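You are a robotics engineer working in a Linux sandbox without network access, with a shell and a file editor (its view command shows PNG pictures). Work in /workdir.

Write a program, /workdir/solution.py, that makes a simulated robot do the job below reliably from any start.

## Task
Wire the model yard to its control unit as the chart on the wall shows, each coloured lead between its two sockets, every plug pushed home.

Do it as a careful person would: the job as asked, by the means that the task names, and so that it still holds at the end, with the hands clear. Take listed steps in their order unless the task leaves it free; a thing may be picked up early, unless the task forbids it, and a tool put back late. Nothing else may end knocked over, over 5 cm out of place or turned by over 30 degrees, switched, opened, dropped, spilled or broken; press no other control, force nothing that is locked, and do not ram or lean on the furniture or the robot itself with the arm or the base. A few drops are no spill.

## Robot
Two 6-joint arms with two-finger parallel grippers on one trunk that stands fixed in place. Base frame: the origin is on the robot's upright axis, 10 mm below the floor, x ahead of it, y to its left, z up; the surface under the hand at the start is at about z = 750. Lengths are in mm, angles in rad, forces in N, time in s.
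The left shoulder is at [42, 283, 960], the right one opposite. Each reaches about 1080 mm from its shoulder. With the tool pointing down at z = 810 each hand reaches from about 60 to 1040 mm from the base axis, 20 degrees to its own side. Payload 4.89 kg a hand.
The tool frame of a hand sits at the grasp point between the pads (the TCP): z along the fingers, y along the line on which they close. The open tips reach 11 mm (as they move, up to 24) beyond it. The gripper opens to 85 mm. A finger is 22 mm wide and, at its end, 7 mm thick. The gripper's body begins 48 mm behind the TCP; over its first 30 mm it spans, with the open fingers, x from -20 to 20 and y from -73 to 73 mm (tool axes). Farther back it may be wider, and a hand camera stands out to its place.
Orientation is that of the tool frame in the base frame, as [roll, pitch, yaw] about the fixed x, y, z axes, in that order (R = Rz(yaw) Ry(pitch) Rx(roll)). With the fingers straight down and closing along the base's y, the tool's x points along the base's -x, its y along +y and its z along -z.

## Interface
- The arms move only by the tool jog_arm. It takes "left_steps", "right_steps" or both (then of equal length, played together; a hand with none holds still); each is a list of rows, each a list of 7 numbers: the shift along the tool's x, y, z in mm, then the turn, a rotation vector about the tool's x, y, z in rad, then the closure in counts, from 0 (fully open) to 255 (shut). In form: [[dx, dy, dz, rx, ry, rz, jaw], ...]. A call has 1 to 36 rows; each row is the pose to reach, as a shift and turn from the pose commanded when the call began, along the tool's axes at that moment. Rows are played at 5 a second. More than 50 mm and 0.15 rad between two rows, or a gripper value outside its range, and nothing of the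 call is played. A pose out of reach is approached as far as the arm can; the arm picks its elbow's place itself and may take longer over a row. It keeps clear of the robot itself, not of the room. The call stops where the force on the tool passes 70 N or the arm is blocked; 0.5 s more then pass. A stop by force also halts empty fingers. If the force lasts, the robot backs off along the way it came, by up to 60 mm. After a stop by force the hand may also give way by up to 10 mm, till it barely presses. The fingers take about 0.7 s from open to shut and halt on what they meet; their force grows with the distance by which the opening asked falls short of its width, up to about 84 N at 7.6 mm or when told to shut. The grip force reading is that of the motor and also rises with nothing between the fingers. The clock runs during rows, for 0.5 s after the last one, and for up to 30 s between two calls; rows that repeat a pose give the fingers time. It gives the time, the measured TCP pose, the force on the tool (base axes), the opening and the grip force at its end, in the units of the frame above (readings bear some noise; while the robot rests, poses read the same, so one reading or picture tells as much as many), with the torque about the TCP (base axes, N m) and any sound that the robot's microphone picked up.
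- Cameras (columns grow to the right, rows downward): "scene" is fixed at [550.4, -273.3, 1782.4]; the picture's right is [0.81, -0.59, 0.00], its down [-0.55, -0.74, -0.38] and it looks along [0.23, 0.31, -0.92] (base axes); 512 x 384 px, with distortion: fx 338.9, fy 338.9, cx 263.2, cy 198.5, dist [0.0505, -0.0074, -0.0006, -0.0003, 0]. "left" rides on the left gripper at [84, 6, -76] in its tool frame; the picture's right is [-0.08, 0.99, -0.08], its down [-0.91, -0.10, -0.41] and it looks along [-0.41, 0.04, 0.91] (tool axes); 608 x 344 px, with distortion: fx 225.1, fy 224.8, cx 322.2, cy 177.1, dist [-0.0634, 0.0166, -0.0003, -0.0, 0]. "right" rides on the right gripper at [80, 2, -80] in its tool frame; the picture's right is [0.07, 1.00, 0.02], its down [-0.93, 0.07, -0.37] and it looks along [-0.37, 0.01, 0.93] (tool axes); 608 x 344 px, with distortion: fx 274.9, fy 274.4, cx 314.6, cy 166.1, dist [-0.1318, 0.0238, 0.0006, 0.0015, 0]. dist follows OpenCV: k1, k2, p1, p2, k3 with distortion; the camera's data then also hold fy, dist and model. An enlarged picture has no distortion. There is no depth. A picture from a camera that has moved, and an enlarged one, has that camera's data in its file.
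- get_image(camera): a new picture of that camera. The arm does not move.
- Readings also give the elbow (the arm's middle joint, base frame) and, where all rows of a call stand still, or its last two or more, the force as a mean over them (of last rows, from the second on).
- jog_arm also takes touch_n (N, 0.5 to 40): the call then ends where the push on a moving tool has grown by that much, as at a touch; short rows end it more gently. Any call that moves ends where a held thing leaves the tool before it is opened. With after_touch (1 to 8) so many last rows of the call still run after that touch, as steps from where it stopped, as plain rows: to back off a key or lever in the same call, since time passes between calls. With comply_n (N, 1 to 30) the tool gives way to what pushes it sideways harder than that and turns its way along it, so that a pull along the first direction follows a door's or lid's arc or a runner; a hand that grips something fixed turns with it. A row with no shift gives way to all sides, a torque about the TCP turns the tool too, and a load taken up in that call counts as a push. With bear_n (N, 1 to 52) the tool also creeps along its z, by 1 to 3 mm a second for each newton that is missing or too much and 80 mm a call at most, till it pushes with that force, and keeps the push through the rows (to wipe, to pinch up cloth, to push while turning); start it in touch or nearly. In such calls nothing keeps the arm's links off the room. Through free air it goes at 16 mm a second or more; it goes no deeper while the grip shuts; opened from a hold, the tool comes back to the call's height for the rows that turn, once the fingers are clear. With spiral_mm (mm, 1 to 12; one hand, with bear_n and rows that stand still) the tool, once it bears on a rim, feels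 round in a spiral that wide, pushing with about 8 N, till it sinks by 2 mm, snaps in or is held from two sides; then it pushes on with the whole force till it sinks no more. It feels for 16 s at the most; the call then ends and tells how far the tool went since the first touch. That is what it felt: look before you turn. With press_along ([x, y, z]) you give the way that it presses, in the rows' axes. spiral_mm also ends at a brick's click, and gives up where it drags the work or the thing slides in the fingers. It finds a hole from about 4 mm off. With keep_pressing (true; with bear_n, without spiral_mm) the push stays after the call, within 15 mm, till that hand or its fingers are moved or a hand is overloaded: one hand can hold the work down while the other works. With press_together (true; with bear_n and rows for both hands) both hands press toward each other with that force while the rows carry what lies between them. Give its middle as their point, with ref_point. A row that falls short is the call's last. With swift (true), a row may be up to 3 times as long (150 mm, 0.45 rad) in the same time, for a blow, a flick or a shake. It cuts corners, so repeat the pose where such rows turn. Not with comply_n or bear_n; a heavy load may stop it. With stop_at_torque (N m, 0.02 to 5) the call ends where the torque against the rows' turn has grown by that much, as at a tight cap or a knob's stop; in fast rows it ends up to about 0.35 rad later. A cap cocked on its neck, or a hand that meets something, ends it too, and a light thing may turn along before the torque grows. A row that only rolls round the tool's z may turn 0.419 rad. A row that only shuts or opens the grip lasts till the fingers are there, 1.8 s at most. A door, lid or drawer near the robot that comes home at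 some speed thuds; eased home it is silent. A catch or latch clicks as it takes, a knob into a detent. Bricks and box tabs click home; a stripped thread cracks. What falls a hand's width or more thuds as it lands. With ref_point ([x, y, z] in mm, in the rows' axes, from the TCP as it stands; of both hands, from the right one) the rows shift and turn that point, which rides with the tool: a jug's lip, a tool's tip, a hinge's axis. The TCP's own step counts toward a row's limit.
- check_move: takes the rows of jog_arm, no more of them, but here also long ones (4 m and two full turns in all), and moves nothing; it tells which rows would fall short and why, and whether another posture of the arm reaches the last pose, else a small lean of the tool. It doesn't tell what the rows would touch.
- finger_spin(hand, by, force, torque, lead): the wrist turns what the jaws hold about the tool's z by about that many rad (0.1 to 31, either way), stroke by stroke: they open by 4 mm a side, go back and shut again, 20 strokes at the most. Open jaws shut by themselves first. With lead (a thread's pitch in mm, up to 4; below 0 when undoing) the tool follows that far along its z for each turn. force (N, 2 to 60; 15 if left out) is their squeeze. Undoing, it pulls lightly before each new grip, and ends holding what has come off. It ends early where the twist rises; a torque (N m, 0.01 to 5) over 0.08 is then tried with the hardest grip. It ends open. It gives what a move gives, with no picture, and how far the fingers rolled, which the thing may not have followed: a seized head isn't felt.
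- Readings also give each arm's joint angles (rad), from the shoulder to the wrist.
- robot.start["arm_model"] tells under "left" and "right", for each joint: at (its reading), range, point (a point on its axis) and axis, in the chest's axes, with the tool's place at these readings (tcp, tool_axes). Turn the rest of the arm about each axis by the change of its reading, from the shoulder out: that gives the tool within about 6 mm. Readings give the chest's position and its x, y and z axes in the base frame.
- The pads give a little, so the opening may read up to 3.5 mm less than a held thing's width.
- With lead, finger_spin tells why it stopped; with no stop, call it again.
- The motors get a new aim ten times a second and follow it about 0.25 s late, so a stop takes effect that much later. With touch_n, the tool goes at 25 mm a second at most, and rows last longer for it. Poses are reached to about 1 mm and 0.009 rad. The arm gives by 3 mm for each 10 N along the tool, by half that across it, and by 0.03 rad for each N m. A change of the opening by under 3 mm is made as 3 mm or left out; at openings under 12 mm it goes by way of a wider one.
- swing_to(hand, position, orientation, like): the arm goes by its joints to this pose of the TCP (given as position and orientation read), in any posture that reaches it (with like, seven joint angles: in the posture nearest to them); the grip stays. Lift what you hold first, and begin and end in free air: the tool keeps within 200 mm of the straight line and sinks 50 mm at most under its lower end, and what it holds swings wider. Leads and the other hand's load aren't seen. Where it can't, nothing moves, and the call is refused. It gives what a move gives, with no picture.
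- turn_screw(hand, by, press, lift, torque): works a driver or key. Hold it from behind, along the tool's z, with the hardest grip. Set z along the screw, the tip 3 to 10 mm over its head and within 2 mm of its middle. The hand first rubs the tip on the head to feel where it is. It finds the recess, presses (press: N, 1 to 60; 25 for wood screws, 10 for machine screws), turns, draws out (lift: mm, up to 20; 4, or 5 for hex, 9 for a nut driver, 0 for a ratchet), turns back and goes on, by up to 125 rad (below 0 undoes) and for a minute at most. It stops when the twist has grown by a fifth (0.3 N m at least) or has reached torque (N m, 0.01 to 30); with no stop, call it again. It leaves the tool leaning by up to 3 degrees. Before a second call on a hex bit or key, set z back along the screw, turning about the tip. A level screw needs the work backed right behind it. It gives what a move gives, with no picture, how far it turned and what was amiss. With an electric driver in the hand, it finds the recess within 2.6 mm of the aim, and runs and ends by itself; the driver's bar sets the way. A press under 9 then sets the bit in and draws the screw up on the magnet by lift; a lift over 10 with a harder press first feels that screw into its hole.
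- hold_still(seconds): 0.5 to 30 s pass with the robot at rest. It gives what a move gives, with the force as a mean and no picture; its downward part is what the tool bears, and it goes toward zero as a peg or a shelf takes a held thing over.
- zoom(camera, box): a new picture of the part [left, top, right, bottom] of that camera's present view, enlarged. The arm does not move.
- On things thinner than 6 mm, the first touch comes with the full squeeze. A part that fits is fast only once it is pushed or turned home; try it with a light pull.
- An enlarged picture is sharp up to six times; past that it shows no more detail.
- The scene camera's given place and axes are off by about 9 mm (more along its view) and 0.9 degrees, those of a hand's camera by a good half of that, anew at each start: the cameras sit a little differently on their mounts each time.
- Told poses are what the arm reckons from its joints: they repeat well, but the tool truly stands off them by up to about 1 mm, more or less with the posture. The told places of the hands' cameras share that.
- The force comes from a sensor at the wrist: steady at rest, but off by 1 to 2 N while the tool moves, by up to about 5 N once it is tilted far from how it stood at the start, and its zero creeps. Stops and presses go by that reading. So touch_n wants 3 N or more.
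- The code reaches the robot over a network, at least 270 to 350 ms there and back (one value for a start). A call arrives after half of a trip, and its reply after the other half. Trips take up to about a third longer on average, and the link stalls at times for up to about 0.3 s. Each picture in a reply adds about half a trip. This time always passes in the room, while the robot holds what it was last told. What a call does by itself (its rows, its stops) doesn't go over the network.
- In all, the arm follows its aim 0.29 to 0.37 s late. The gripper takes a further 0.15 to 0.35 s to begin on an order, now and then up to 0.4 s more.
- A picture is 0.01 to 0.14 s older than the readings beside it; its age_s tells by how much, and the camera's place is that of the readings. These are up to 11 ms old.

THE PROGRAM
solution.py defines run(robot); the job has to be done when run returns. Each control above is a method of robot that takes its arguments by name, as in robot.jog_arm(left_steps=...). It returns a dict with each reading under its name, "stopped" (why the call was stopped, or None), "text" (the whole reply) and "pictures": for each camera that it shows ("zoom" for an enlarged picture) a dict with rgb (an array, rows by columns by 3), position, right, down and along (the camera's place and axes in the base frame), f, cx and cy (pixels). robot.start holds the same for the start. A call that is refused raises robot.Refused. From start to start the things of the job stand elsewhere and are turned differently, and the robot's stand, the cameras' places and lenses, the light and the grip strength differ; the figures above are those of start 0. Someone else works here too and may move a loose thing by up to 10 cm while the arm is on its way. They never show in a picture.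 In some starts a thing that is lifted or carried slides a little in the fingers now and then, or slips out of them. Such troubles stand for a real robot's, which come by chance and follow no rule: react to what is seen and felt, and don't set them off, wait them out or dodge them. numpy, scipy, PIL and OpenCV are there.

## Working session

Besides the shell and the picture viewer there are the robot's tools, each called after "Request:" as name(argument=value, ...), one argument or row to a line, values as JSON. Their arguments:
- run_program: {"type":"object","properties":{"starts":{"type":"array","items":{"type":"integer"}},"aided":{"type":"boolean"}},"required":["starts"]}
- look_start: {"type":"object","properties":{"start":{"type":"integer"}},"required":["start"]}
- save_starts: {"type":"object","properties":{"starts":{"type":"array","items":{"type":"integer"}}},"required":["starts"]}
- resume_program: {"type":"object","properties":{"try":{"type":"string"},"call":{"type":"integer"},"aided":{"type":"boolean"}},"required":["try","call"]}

Start 0 reads:
time: 0.0
left_position: [514.4, 223.8, 1071.3]
left_orientation: [-3.14, 0.0, 3.14]
left_ft_force: [0.0, 0.0, 0.0]
left_moment: [0.0, 0.0, 0.0]
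left_grip_width: 85.1
left_finger_force: 0.0
left_joint angles: [0.133, -0.023, 0.0, 1.777, 1.754, 1.569, 0.133]
left_elbow: [50.0, 413.9, 1385.0]
right_position: [574.9, -212.4, 1052.5]
right_orientation: [3.141, 0.002, 3.14]
right_ft_force: [0.0, 0.0, 0.0]
right_moment: [0.0, 0.0, 0.0]
right_grip_width: 85.1
right_finger_force: 0.2
right_joint angles: [0.14, 0.133, 0.0, 1.662, 1.796, 1.571, 0.141]
right_elbow: [113.9, -405.1, 1381.0]
chest position: [-0.0, 0.1, 960.1]
chest axes: [[1.0, -0.0004, 0.0], [0.0004, 1.0, 0.0], [0.0, 0.0, 1.0]]
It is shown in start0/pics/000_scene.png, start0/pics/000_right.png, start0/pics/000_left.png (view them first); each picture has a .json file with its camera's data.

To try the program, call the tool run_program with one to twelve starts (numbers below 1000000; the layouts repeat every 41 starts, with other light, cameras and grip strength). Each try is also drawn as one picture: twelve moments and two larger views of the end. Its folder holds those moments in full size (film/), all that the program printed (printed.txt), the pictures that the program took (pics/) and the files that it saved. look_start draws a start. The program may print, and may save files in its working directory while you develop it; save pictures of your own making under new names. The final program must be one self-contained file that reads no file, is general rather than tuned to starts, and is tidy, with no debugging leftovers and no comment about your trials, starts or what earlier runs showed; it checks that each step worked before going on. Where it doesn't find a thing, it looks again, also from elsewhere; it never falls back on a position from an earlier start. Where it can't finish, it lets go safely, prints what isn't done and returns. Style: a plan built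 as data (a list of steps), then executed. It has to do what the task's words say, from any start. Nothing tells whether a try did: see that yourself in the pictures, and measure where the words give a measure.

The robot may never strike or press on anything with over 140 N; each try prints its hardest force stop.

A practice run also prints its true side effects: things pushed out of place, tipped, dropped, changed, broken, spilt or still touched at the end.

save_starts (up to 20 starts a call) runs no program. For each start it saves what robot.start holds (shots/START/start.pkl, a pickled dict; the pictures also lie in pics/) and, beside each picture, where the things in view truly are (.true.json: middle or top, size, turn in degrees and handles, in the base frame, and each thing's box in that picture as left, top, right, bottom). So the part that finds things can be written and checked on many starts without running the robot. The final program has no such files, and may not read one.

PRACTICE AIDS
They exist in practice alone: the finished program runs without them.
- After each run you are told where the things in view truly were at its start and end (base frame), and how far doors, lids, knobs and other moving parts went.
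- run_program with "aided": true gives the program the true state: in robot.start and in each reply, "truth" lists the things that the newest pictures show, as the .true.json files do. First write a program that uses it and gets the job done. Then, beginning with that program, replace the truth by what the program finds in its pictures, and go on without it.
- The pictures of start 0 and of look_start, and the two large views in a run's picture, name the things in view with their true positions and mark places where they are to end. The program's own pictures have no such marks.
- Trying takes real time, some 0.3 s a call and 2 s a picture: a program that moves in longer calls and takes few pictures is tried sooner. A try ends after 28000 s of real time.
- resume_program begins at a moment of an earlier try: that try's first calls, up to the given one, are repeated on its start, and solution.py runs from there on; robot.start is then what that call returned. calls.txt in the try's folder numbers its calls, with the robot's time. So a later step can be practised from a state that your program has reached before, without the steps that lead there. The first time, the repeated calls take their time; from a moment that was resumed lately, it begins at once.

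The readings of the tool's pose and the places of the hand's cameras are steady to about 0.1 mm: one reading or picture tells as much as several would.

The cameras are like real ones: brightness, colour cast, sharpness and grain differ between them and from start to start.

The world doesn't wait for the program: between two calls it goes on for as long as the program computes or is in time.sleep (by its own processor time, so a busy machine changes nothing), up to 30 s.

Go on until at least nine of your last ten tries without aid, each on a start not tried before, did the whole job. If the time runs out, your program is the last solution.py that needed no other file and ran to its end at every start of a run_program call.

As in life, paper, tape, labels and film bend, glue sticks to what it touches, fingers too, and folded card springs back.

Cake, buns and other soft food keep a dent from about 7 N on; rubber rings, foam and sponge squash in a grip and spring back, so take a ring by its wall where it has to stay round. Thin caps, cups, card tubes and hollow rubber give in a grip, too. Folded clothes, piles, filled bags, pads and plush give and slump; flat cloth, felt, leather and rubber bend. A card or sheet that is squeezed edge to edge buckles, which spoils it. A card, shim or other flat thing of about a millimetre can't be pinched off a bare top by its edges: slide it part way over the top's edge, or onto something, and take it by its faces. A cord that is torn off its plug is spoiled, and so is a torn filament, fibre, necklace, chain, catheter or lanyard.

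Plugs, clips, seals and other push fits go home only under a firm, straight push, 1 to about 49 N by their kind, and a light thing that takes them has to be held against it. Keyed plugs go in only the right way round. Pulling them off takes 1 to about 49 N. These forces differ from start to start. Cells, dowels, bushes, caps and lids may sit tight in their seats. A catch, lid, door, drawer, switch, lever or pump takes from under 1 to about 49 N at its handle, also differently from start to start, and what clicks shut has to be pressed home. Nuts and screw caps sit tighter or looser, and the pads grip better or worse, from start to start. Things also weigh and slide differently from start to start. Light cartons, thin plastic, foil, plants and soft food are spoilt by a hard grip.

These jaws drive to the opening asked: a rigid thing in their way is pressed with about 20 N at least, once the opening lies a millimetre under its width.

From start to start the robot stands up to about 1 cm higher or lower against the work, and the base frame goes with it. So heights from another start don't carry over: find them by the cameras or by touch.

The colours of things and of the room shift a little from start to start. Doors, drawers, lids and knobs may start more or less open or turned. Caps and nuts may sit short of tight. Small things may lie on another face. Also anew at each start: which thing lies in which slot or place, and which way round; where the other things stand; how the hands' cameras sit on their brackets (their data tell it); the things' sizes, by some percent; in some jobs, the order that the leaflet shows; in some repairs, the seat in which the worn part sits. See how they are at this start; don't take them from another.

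```bash
cd /workdir; ls -laR . | head -50; nproc; free -g; python3 -c "import cv2, numpy, scipy; print(cv2.__version__, numpy.__version__, scipy.__version__)"; for f in start0/pics/*.json; do echo $f; cat $f; echo; done
```

```text
.:
total 16
drwxr-xr-x  4 agent agent 4096 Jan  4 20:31 .
drwxr-xr-x 22 root  root  4096 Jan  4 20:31 ..
drwxr-xr-x  2 agent agent 4096 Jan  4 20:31 pics
drwxr-xr-x  3 agent agent 4096 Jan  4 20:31 start0

./pics:
total 8
drwxr-xr-x 2 agent agent 4096 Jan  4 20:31 .
drwxr-xr-x 4 agent agent 4096 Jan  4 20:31 ..

./start0:
total 12
drwxr-xr-x 3 agent agent 4096 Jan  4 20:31 .
drwxr-xr-x 4 agent agent 4096 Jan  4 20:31 ..
drwxr-xr-x 2 agent agent 4096 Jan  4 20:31 pics

./start0/pics:
total 936
drwxr-xr-x 2 agent agent   4096 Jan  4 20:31 .
drwxr-xr-x 3 agent agent   4096 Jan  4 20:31 ..
-rw-r--r-- 1 agent agent    273 Jan  1  1970 000_left.json
-rw-r--r-- 1 agent agent 287945 Jan  1  1970 000_left.png
-rw-r--r-- 1 agent agent    274 Jan  1  1970 000_right.json
-rw-r--r-- 1 agent agent 301795 Jan  1  1970 000_right.png
-rw-r--r-- 1 agent agent    277 Jan  1  1970 000_scene.json
-rw-r--r-- 1 agent agent 344062 Jan  1  1970 000_scene.png
2
               total        used        free      shared  buff/cache   available
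Mem:               3           0           3           0           0           3
Swap:              0           0           0
4.12.0 2.3.5 1.16.1
start0/pics/000_left.json
{"position": [429.7, 229.7, 1147.3], "right": [0.0763, 0.9939, 0.0787], "down": [0.9083, -0.1018, 0.4059], "along": [0.4114, 0.0405, -0.9105], "f": 225.1, "cx": 322.2, "cy": 177.1, "fy": 224.8, "dist": [-0.0634, 0.0166, -0.0003, -0.0, 0], "model": "radial", "age_s": 0.025}
start0/pics/000_right.json
{"position": [493.9, -210.5, 1132.2], "right": [-0.066, 0.9977, -0.0153], "down": [0.9271, 0.067, 0.3686], "along": [0.3687, 0.0102, -0.9295], "f": 274.9, "cx": 314.6, "cy": 166.1, "fy": 274.4, "dist": [-0.1318, 0.0238, 0.0006, 0.0015, 0], "model": "radial", "age_s": 0.052}
start0/pics/000_scene.json
{"position": [550.4, -273.3, 1782.4], "right": [0.8054, -0.5927, 0.0], "down": [-0.5481, -0.7449, -0.3803], "along": [0.2254, 0.3063, -0.9249], "f": 338.9, "cx": 263.2, "cy": 198.5, "fy": 338.9, "dist": [0.0505, -0.0074, -0.0006, -0.0003, 0], "model": "radial", "age_s": 0.035}
```

View /workdir/start0/pics/000_scene.png

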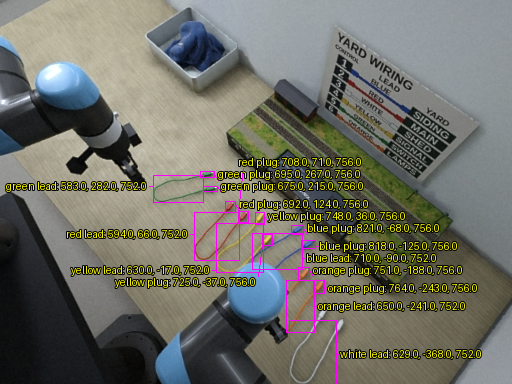

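View /workdir/start0/pics/000_right.png

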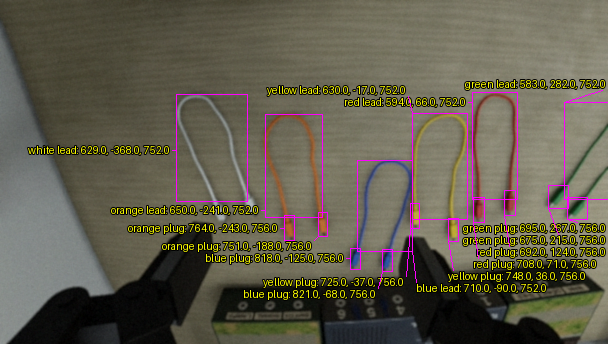

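View /workdir/start0/pics/000_left.png

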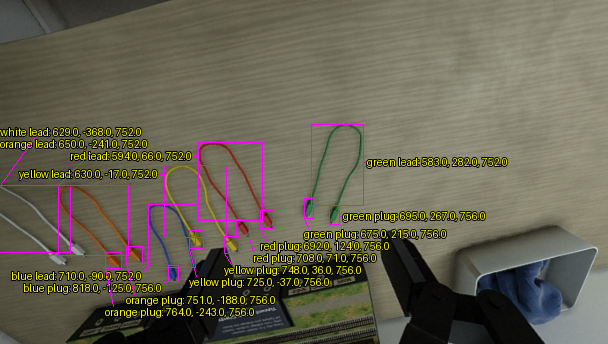

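Request:
save_starts(
  starts=[0,1,2,3,4,5,6,7,8,9,10,11],
)

```text
shots/0: start.pkl, pics/000_scene.true.json, pics/000_right.true.json, pics/000_left.true.json
shots/1: start.pkl, pics/000_scene.true.json, pics/000_right.true.json, pics/000_left.true.json
shots/2: start.pkl, pics/000_scene.true.json, pics/000_right.true.json, pics/000_left.true.json
shots/3: start.pkl, pics/000_scene.true.json, pics/000_right.true.json, pics/000_left.true.json
shots/4: start.pkl, pics/000_scene.true.json, pics/000_right.true.json, pics/000_left.true.json
shots/5: start.pkl, pics/000_scene.true.json, pics/000_right.true.json, pics/000_left.true.json
shots/6: start.pkl, pics/000_scene.true.json, pics/000_right.true.json, pics/000_left.true.json
shots/7: start.pkl, pics/000_scene.true.json, pics/000_right.true.json, pics/000_left.true.json
shots/8: start.pkl, pics/000_scene.true.json, pics/000_right.true.json, pics/000_left.true.json
shots/9: start.pkl, pics/000_scene.true.json, pics/000_right.true.json, pics/000_left.true.json
shots/10: start.pkl, pics/000_scene.true.json, pics/000_right.true.json, pics/000_left.true.json
shots/11: start.pkl, pics/000_scene.true.json, pics/000_right.true.json, pics/000_left.true.json
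```

Request:
look_start(
  start=1,
)

```text
time: 0.0
left_position: [612.0, 193.8, 1060.5]
left_orientation: [-3.142, 0.002, -3.141]
left_ft_force: [0.0, 0.0, 0.0]
left_moment: [0.0, 0.0, 0.0]
left_grip_width: 85.1
left_finger_force: 0.0
left_joint angles: [0.162, 0.227, 0.0, 1.527, 1.756, 1.571, 0.162]
left_elbow: [152.9, 398.0, 1374.0]
right_position: [575.7, -247.5, 1092.9]
right_orientation: [3.142, 0.002, 3.14]
right_ft_force: [0.0, 0.0, 0.0]
right_moment: [0.0, 0.0, 0.0]
right_grip_width: 85.1
right_finger_force: 0.2
right_joint angles: [0.073, 0.089, 0.0, 1.606, 1.695, 1.571, 0.075]
right_elbow: [97.0, -410.0, 1383.0]
chest position: [-0.1, 0.1, 960.0]
chest axes: [[1.0, -0.0002, 0.0], [0.0002, 1.0, 0.0], [0.0, 0.0, 1.0]]
pictures: runs/002_start1/pics/000_scene.png, runs/002_start1/pics/000_right.png, runs/002_start1/pics/000_left.png
```

```bash
cd /workdir; ls shots/0 shots/0/pics; cat shots/0/pics/000_scene.true.json; echo; cat shots/0/pics/000_right.true.json; python3 -c "
import pickle
d=pickle.load(open('shots/0/start.pkl','rb'))
for k,v in d.items():
    if k!='pictures': print(k,v)
print({k:{kk:(vv if kk!='rgb' else vv.shape) for kk,vv in v.items()} for k,v in d['pictures'].items()})
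"
```

```text
shots/0:
pics
start.pkl

shots/0/pics:
000_left.json
000_left.png
000_left.true.json
000_right.json
000_right.png
000_right.true.json
000_scene.json
000_scene.png
000_scene.true.json
{"time_s": 0.0, "things": [{"name": "green lead", "centre": [583.0, 282.0, 752.0], "corners": [[511.0, 285.0, 752.0], [655.0, 223.0, 756.0], [675.0, 275.0, 756.0], [529.0, 326.0, 752.0]], "top_z": 756.0, "box": [153, 175, 203, 202]}, {"name": "green plug", "centre": [695.0, 267.0, 756.0], "size": [12.0, 12.0, 47.0], "yaw": -112.0, "tilt": 90, "foot_top_z": [750.0, 762.0], "box": [200, 171, 214, 177]}, {"name": "green plug", "centre": [675.0, 215.0, 756.0], "size": [12.0, 12.0, 47.0], "yaw": -112.0, "tilt": 90, "foot_top_z": [750.0, 762.0], "box": [203, 186, 217, 191]}, {"name": "red lead", "centre": [594.0, 66.0, 752.0], "corners": [[524.0, 69.0, 752.0], [531.0, 28.0, 752.0], [687.0, 65.0, 756.0], [671.0, 118.0, 756.0]], "top_z": 756.0, "box": [194, 212, 239, 260]}, {"name": "red plug", "centre": [692.0, 124.0, 756.0], "size": [12.0, 12.0, 47.0], "yaw": -74.0, "tilt": 90, "foot_top_z": [750.0, 762.0], "box": [225, 201, 235, 212]}, {"name": "red plug", "centre": [708.0, 71.0, 756.0], "size": [12.0, 12.0, 47.0], "yaw": -74.0, "tilt": 90, "foot_top_z": [750.0, 762.0], "box": [238, 211, 248, 222]}, {"name": "yellow lead", "centre": [630.0, -17.0, 752.0], "corners": [[573.0, -50.0, 752.0], [704.0, -42.0, 756.0], [728.0, 28.0, 756.0], [564.0, 3.0, 752.0]], "top_z": 756.0, "box": [216, 223, 263, 272]}, {"name": "yellow plug", "centre": [748.0, 36.0, 756.0], "size": [12.0, 12.0, 47.0], "yaw": -71.0, "tilt": 90, "foot_top_z": [750.0, 762.0], "box": [255, 212, 264, 224]}, {"name": "yellow plug", "centre": [725.0, -37.0, 756.0], "size": [12.0, 12.0, 47.0], "yaw": -76.0, "tilt": 90, "foot_top_z":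 [750.0, 762.0], "box": [262, 234, 272, 245]}, {"name": "blue lead", "centre": [710.0, -90.0, 752.0], "corners": [[640.0, -110.0, 752.0], [797.0, -122.0, 756.0], [799.0, -67.0, 756.0], [645.0, -66.0, 752.0]], "top_z": 756.0, "box": [252, 233, 302, 269]}, {"name": "blue plug", "centre": [821.0, -68.0, 756.0], "size": [12.0, 12.0, 47.0], "yaw": -93.0, "tilt": 90, "foot_top_z": [750.0, 762.0], "box": [291, 225, 303, 234]}, {"name": "blue plug", "centre": [818.0, -125.0, 756.0], "size": [12.0, 12.0, 47.0], "yaw": -96.0, "tilt": 90, "foot_top_z": [750.0, 762.0], "box": [301, 240, 315, 248]}, {"name": "orange lead", "centre": [650.0, -241.0, 752.0], "corners": [[579.0, -235.0, 752.0], [592.0, -275.0, 752.0], [743.0, -248.0, 756.0], [730.0, -193.0, 756.0]], "top_z": 756.0, "box": [286, 280, 314, 332]}, {"name": "orange plug", "centre": [751.0, -188.0, 756.0], "size": [12.0, 12.0, 47.0], "yaw": -77.0, "tilt": 90, "foot_top_z": [750.0, 762.0], "box": [298, 267, 309, 280]}, {"name": "orange plug", "centre": [764.0, -243.0, 756.0], "size": [12.0, 12.0, 47.0], "yaw": -77.0, "tilt": 90, "foot_top_z": [750.0, 762.0], "box": [313, 280, 324, 293]}, {"name": "white lead", "centre": [629.0, -368.0, 752.0], "corners": [[559.0, -369.0, 752.0], [572.0, -412.0, 752.0], [721.0, -366.0, 756.0], [703.0, -313.0, 756.0]], "top_z": 756.0, "box": [289, 320, 336, 384]}]}
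{"time_s": 0.0, "things": [{"name": "green lead", "centre": [583.0, 282.0, 752.0], "corners": [[511.0, 285.0, 752.0], [655.0, 223.0, 756.0], [675.0, 275.0, 756.0], [529.0, 326.0, 752.0]], "top_z": 756.0, "box": [564, 102, 641, 199]}, {"name": "green plug", "centre": [695.0, 267.0, 756.0], "size": [12.0, 12.0, 47.0], "yaw": -112.0, "tilt": 90, "foot_top_z": [750.0, 762.0], "box": [567, 197, 587, 219]}, {"name": "green plug", "centre": [675.0, 215.0, 756.0], "size": [12.0, 12.0, 47.0], "yaw": -112.0, "tilt": 90, "foot_top_z": [750.0, 762.0], "box": [548, 185, 568, 208]}, {"name": "red lead", "centre": [594.0, 66.0, 752.0], "corners": [[524.0, 69.0, 752.0], [531.0, 28.0, 752.0], [687.0, 65.0, 756.0], [671.0, 118.0, 756.0]], "top_z": 756.0, "box": [472, 92, 517, 199]}, {"name": "red plug", "centre": [692.0, 124.0, 756.0], "size": [12.0, 12.0, 47.0], "yaw": -74.0, "tilt": 90, "foot_top_z": [750.0, 762.0], "box": [504, 190, 515, 215]}, {"name": "red plug", "centre": [708.0, 71.0, 756.0], "size": [12.0, 12.0, 47.0], "yaw": -74.0, "tilt": 90, "foot_top_z": [750.0, 762.0], "box": [473, 197, 484, 222]}, {"name": "yellow lead", "centre": [630.0, -17.0, 752.0], "corners": [[573.0, -50.0, 752.0], [704.0, -42.0, 756.0], [728.0, 28.0, 756.0], [564.0, 3.0, 752.0]], "top_z": 756.0, "box": [412, 113, 467, 219]}, {"name": "yellow plug", "centre": [748.0, 36.0, 756.0], "size": [12.0, 12.0, 47.0], "yaw": -71.0, "tilt": 90, "foot_top_z": [750.0, 762.0], "box": [448, 218, 458, 241]}, {"name": "yellow plug", "centre": [725.0, -37.0, 756.0], "size": [12.0, 12.0, 47.0], "yaw": -76.0, "tilt": 90, "foot_top_z": [750.0, 762.0], "box": [410, 203, 419, 228]}, {"name": "blue lead", "centre": [710.0, -90.0, 752.0], "corners": [[640.0, -110.0, 752.0], [797.0, -122.0, 756.0], [799.0, -67.0, 756.0], [645.0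, -66.0, 752.0]], "top_z": 756.0, "box": [357, 160, 412, 251]}, {"name": "blue plug", "centre": [821.0, -68.0, 756.0], "size": [12.0, 12.0, 47.0], "yaw": -93.0, "tilt": 90, "foot_top_z": [750.0, 762.0], "box": [382, 249, 392, 271]}, {"name": "blue plug", "centre": [818.0, -125.0, 756.0], "size": [12.0, 12.0, 47.0], "yaw": -96.0, "tilt": 90, "foot_top_z": [750.0, 762.0], "box": [350, 248, 360, 269]}, {"name": "orange lead", "centre": [650.0, -241.0, 752.0], "corners": [[579.0, -235.0, 752.0], [592.0, -275.0, 752.0], [743.0, -248.0, 756.0], [730.0, -193.0, 756.0]], "top_z": 756.0, "box": [265, 114, 322, 217]}, {"name": "orange plug", "centre": [751.0, -188.0, 756.0], "size": [12.0, 12.0, 47.0], "yaw": -77.0, "tilt": 90, "foot_top_z": [750.0, 762.0], "box": [318, 212, 327, 236]}, {"name": "orange plug", "centre": [764.0, -243.0, 756.0], "size": [12.0, 12.0, 47.0], "yaw": -77.0, "tilt": 90, "foot_top_z": [750.0, 762.0], "box": [284, 215, 294, 240]}, {"name": "white lead", "centre": [629.0, -368.0, 752.0], "corners": [[559.0, -369.0, 752.0], [572.0, -412.0, 752.0], [721.0, -366.0, 756.0], [703.0, -313.0, 756.0]], "top_z": 756.0, "box": [176, 94, 247, 201]}]}stopped None
text time: 0.0
left_position: [514.4, 223.8, 1071.3]
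left_orientation: [-3.14, 0.0, 3.14]
left_ft_force: [0.0, 0.0, 0.0]
left_moment: [0.0, 0.0, 0.0]
left_grip_width: 85.1
left_finger_force: 0.0
left_joint angles: [0.133, -0.023, 0.0, 1.777, 1.754, 1.569, 0.133]
left_elbow: [50.0, 413.9, 1385.0]
right_position: [574.9, -212.4, 1052.5]
right_orientation: [3.141, 0.002, 3.14]
right_ft_force: [0.0, 0.0, 0.0]
right_moment: [0.0, 0.0, 0.0]
right_grip_width: 85.1
right_finger_force: 0.2
right_joint angles: [0.14, 0.133, 0.0, 1.662, 1.796, 1.571, 0.141]
right_elbow: [113.9, -405.1, 1381.0]
chest position: [-0.0, 0.1, 960.1]
chest axes: [[1.0, -0.0004, 0.0], [0.0004, 1.0, 0.0], [0.0, 0.0, 1.0]]
time 0.0
left_position [514.4, 223.8, 1071.3]
left_orientation [-3.14, 0.0, 3.14]
left_ft_force [0.0, 0.0, 0.0]
left_moment [0.0, 0.0, 0.0]
left_grip_width 85.1
left_finger_force 0.0
left_joint angles [0.133, -0.023, 0.0, 1.777, 1.754, 1.569, 0.133]
left_elbow [50.0, 413.9, 1385.0]
right_position [574.9, -212.4, 1052.5]
right_orientation [3.141, 0.002, 3.14]
right_ft_force [0.0, 0.0, 0.0]
right_moment [0.0, 0.0, 0.0]
right_grip_width 85.1
right_finger_force 0.2
right_joint angles [0.14, 0.133, 0.0, 1.662, 1.796, 1.571, 0.141]
right_elbow [113.9, -405.1, 1381.0]
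chest position [-0.0, 0.1, 960.1]
chest axes [[1.0, -0.0004, 0.0], [0.0004, 1.0, 0.0], [0.0, 0.0, 1.0]]
arm_model {'left': {'at': [0.13317, -0.02199, 0.0, 1.77587, 1.75423, 1.56992, 0.13265], 'range': [[-2.96706, 2.96706], [-1.65806, 1.95477], [0.0, 0.0], [0.03491, 2.86234], [-1.15192, 4.76475], [-2.96706, 2.96706], [-3.05433, 3.05433]], 'point': [[60.0, 420.0, 0.0], [41.7, 283.2, 0.0], [41.7, 283.2, 0.0], [49.8, 414.3, 424.9], [431.8, 363.1, 353.5], [415.0, 237.3, 353.5], [514.1, 223.9, 253.5]], 'axis': [[0.0, 0.0, -1.0], [0.1327, 0.9912, 0.0], [0.0, 0.0, 0.0], [0.1327, 0.9912, 0.0], [-0.1327, -0.9912, 0.0], [0.9912, -0.1327, 0.0003], [-0.0002, 0.0009, 1.0]], 'slides': [False, False, False, False, False, False, False], 'tcp': [514.2, 223.8, 111.5], 'tool_axes': [[-1.0, 0.0005, -0.0002], [0.0005, 1.0, -0.0009], [0.0002, -0.0009, -1.0]]}, 'right': {'at': [0.1398, 0.1323, 0.0, 1.66208, 1.79612, 1.57045, 0.14085], 'range': [[-2.96706, 2.96706], [-1.65806, 1.95477], [0.0, 0.0], [0.03491, 2.86234], [-1.15192, 4.76475], [-2.96706, 2.96706], [-3.05433, 3.05433]], 'point': [[60.0, -420.0, 0.0], [40.8, -283.3, 0.0], [40.8, -283.3, 0.0], [114.5, -405.3, 421.3], [493.1, -352.0, 334.4], [475.4, -226.3, 334.4], [574.6, -212.3, 234.5]], 'axis': [[0.0, 0.0, 1.0], [-0.1393, 0.9903, 0.0], [0.0, 0.0, 0.0], [-0.1393, 0.9903, 0.0], [0.1393, -0.9903, 0.0], [-0.9903, -0.1393, -0.0018], [0.0017, 0.0006, -1.0]], 'slides': [False, False, False, False, False, False, False], 'tcp': [574.8, -212.2, 92.5], 'tool_axes': [[-1.0, 0.0012, -0.0017], [0.0012, 1.0, 0.0006], [0.0017, 0.0006, -1.0]]}}
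{'scene': {'position': array([ 550.4, -273.3, 1782.4]), 'right': array([ 0.8054, -0.5927,  0.    ]), 'down': array([-0.5481, -0.7449, -0.3803]), 'along': array([ 0.2254,  0.3063, -0.9249]), 'f': 338.9, 'cx': 263.2, 'cy': 198.5, 'fy': 338.9, 'dist': array([ 0.0505, -0.0074, -0.0006, -0.0003,  0.    ]), 'model': 'radial', 'age_s': 0.035, 'rgb': (384, 512, 3)}, 'right': {'position': array([ 493.9, -210.5, 1132.2]), 'right': array([-0.066 ,  0.9977, -0.0153]), 'down': array([0.9271, 0.067 , 0.3686]), 'along': array([ 0.3687,  0.0102, -0.9295]), 'f': 274.9, 'cx': 314.6, 'cy': 166.1, 'fy': 274.4, 'dist': array([-0.1318,  0.0238,  0.0006,  0.0015,  0.    ]), 'model': 'radial', 'age_s': 0.052, 'rgb': (344, 608, 3)}, 'left': {'position': array([ 429.7,  229.7, 1147.3]), 'right': array([0.0763, 0.9939, 0.0787]), 'down': array([ 0.9083, -0.1018,  0.4059]), 'along': array([ 0.4114,  0.0405, -0.9105]), 'f': 225.1, 'cx': 322.2, 'cy': 177.1, 'fy': 224.8, 'dist': array([-0.0634,  0.0166, -0.0003, -0.    ,  0.    ]), 'model': 'radial', 'age_s': 0.025, 'rgb': (344, 608, 3)}}
```

```bash
cd /workdir; mkdir -p view; python3 -c "
import cv2, numpy as np
ims=[cv2.imread(f'shots/{i}/pics/000_scene.png') for i in range(12)]
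m=np.vstack([np.hstack(ims[i*4:i*4+4]) for i in range(3)])
cv2.imwrite('view/scenes.png',m)
"
```

```text
(no output)
```

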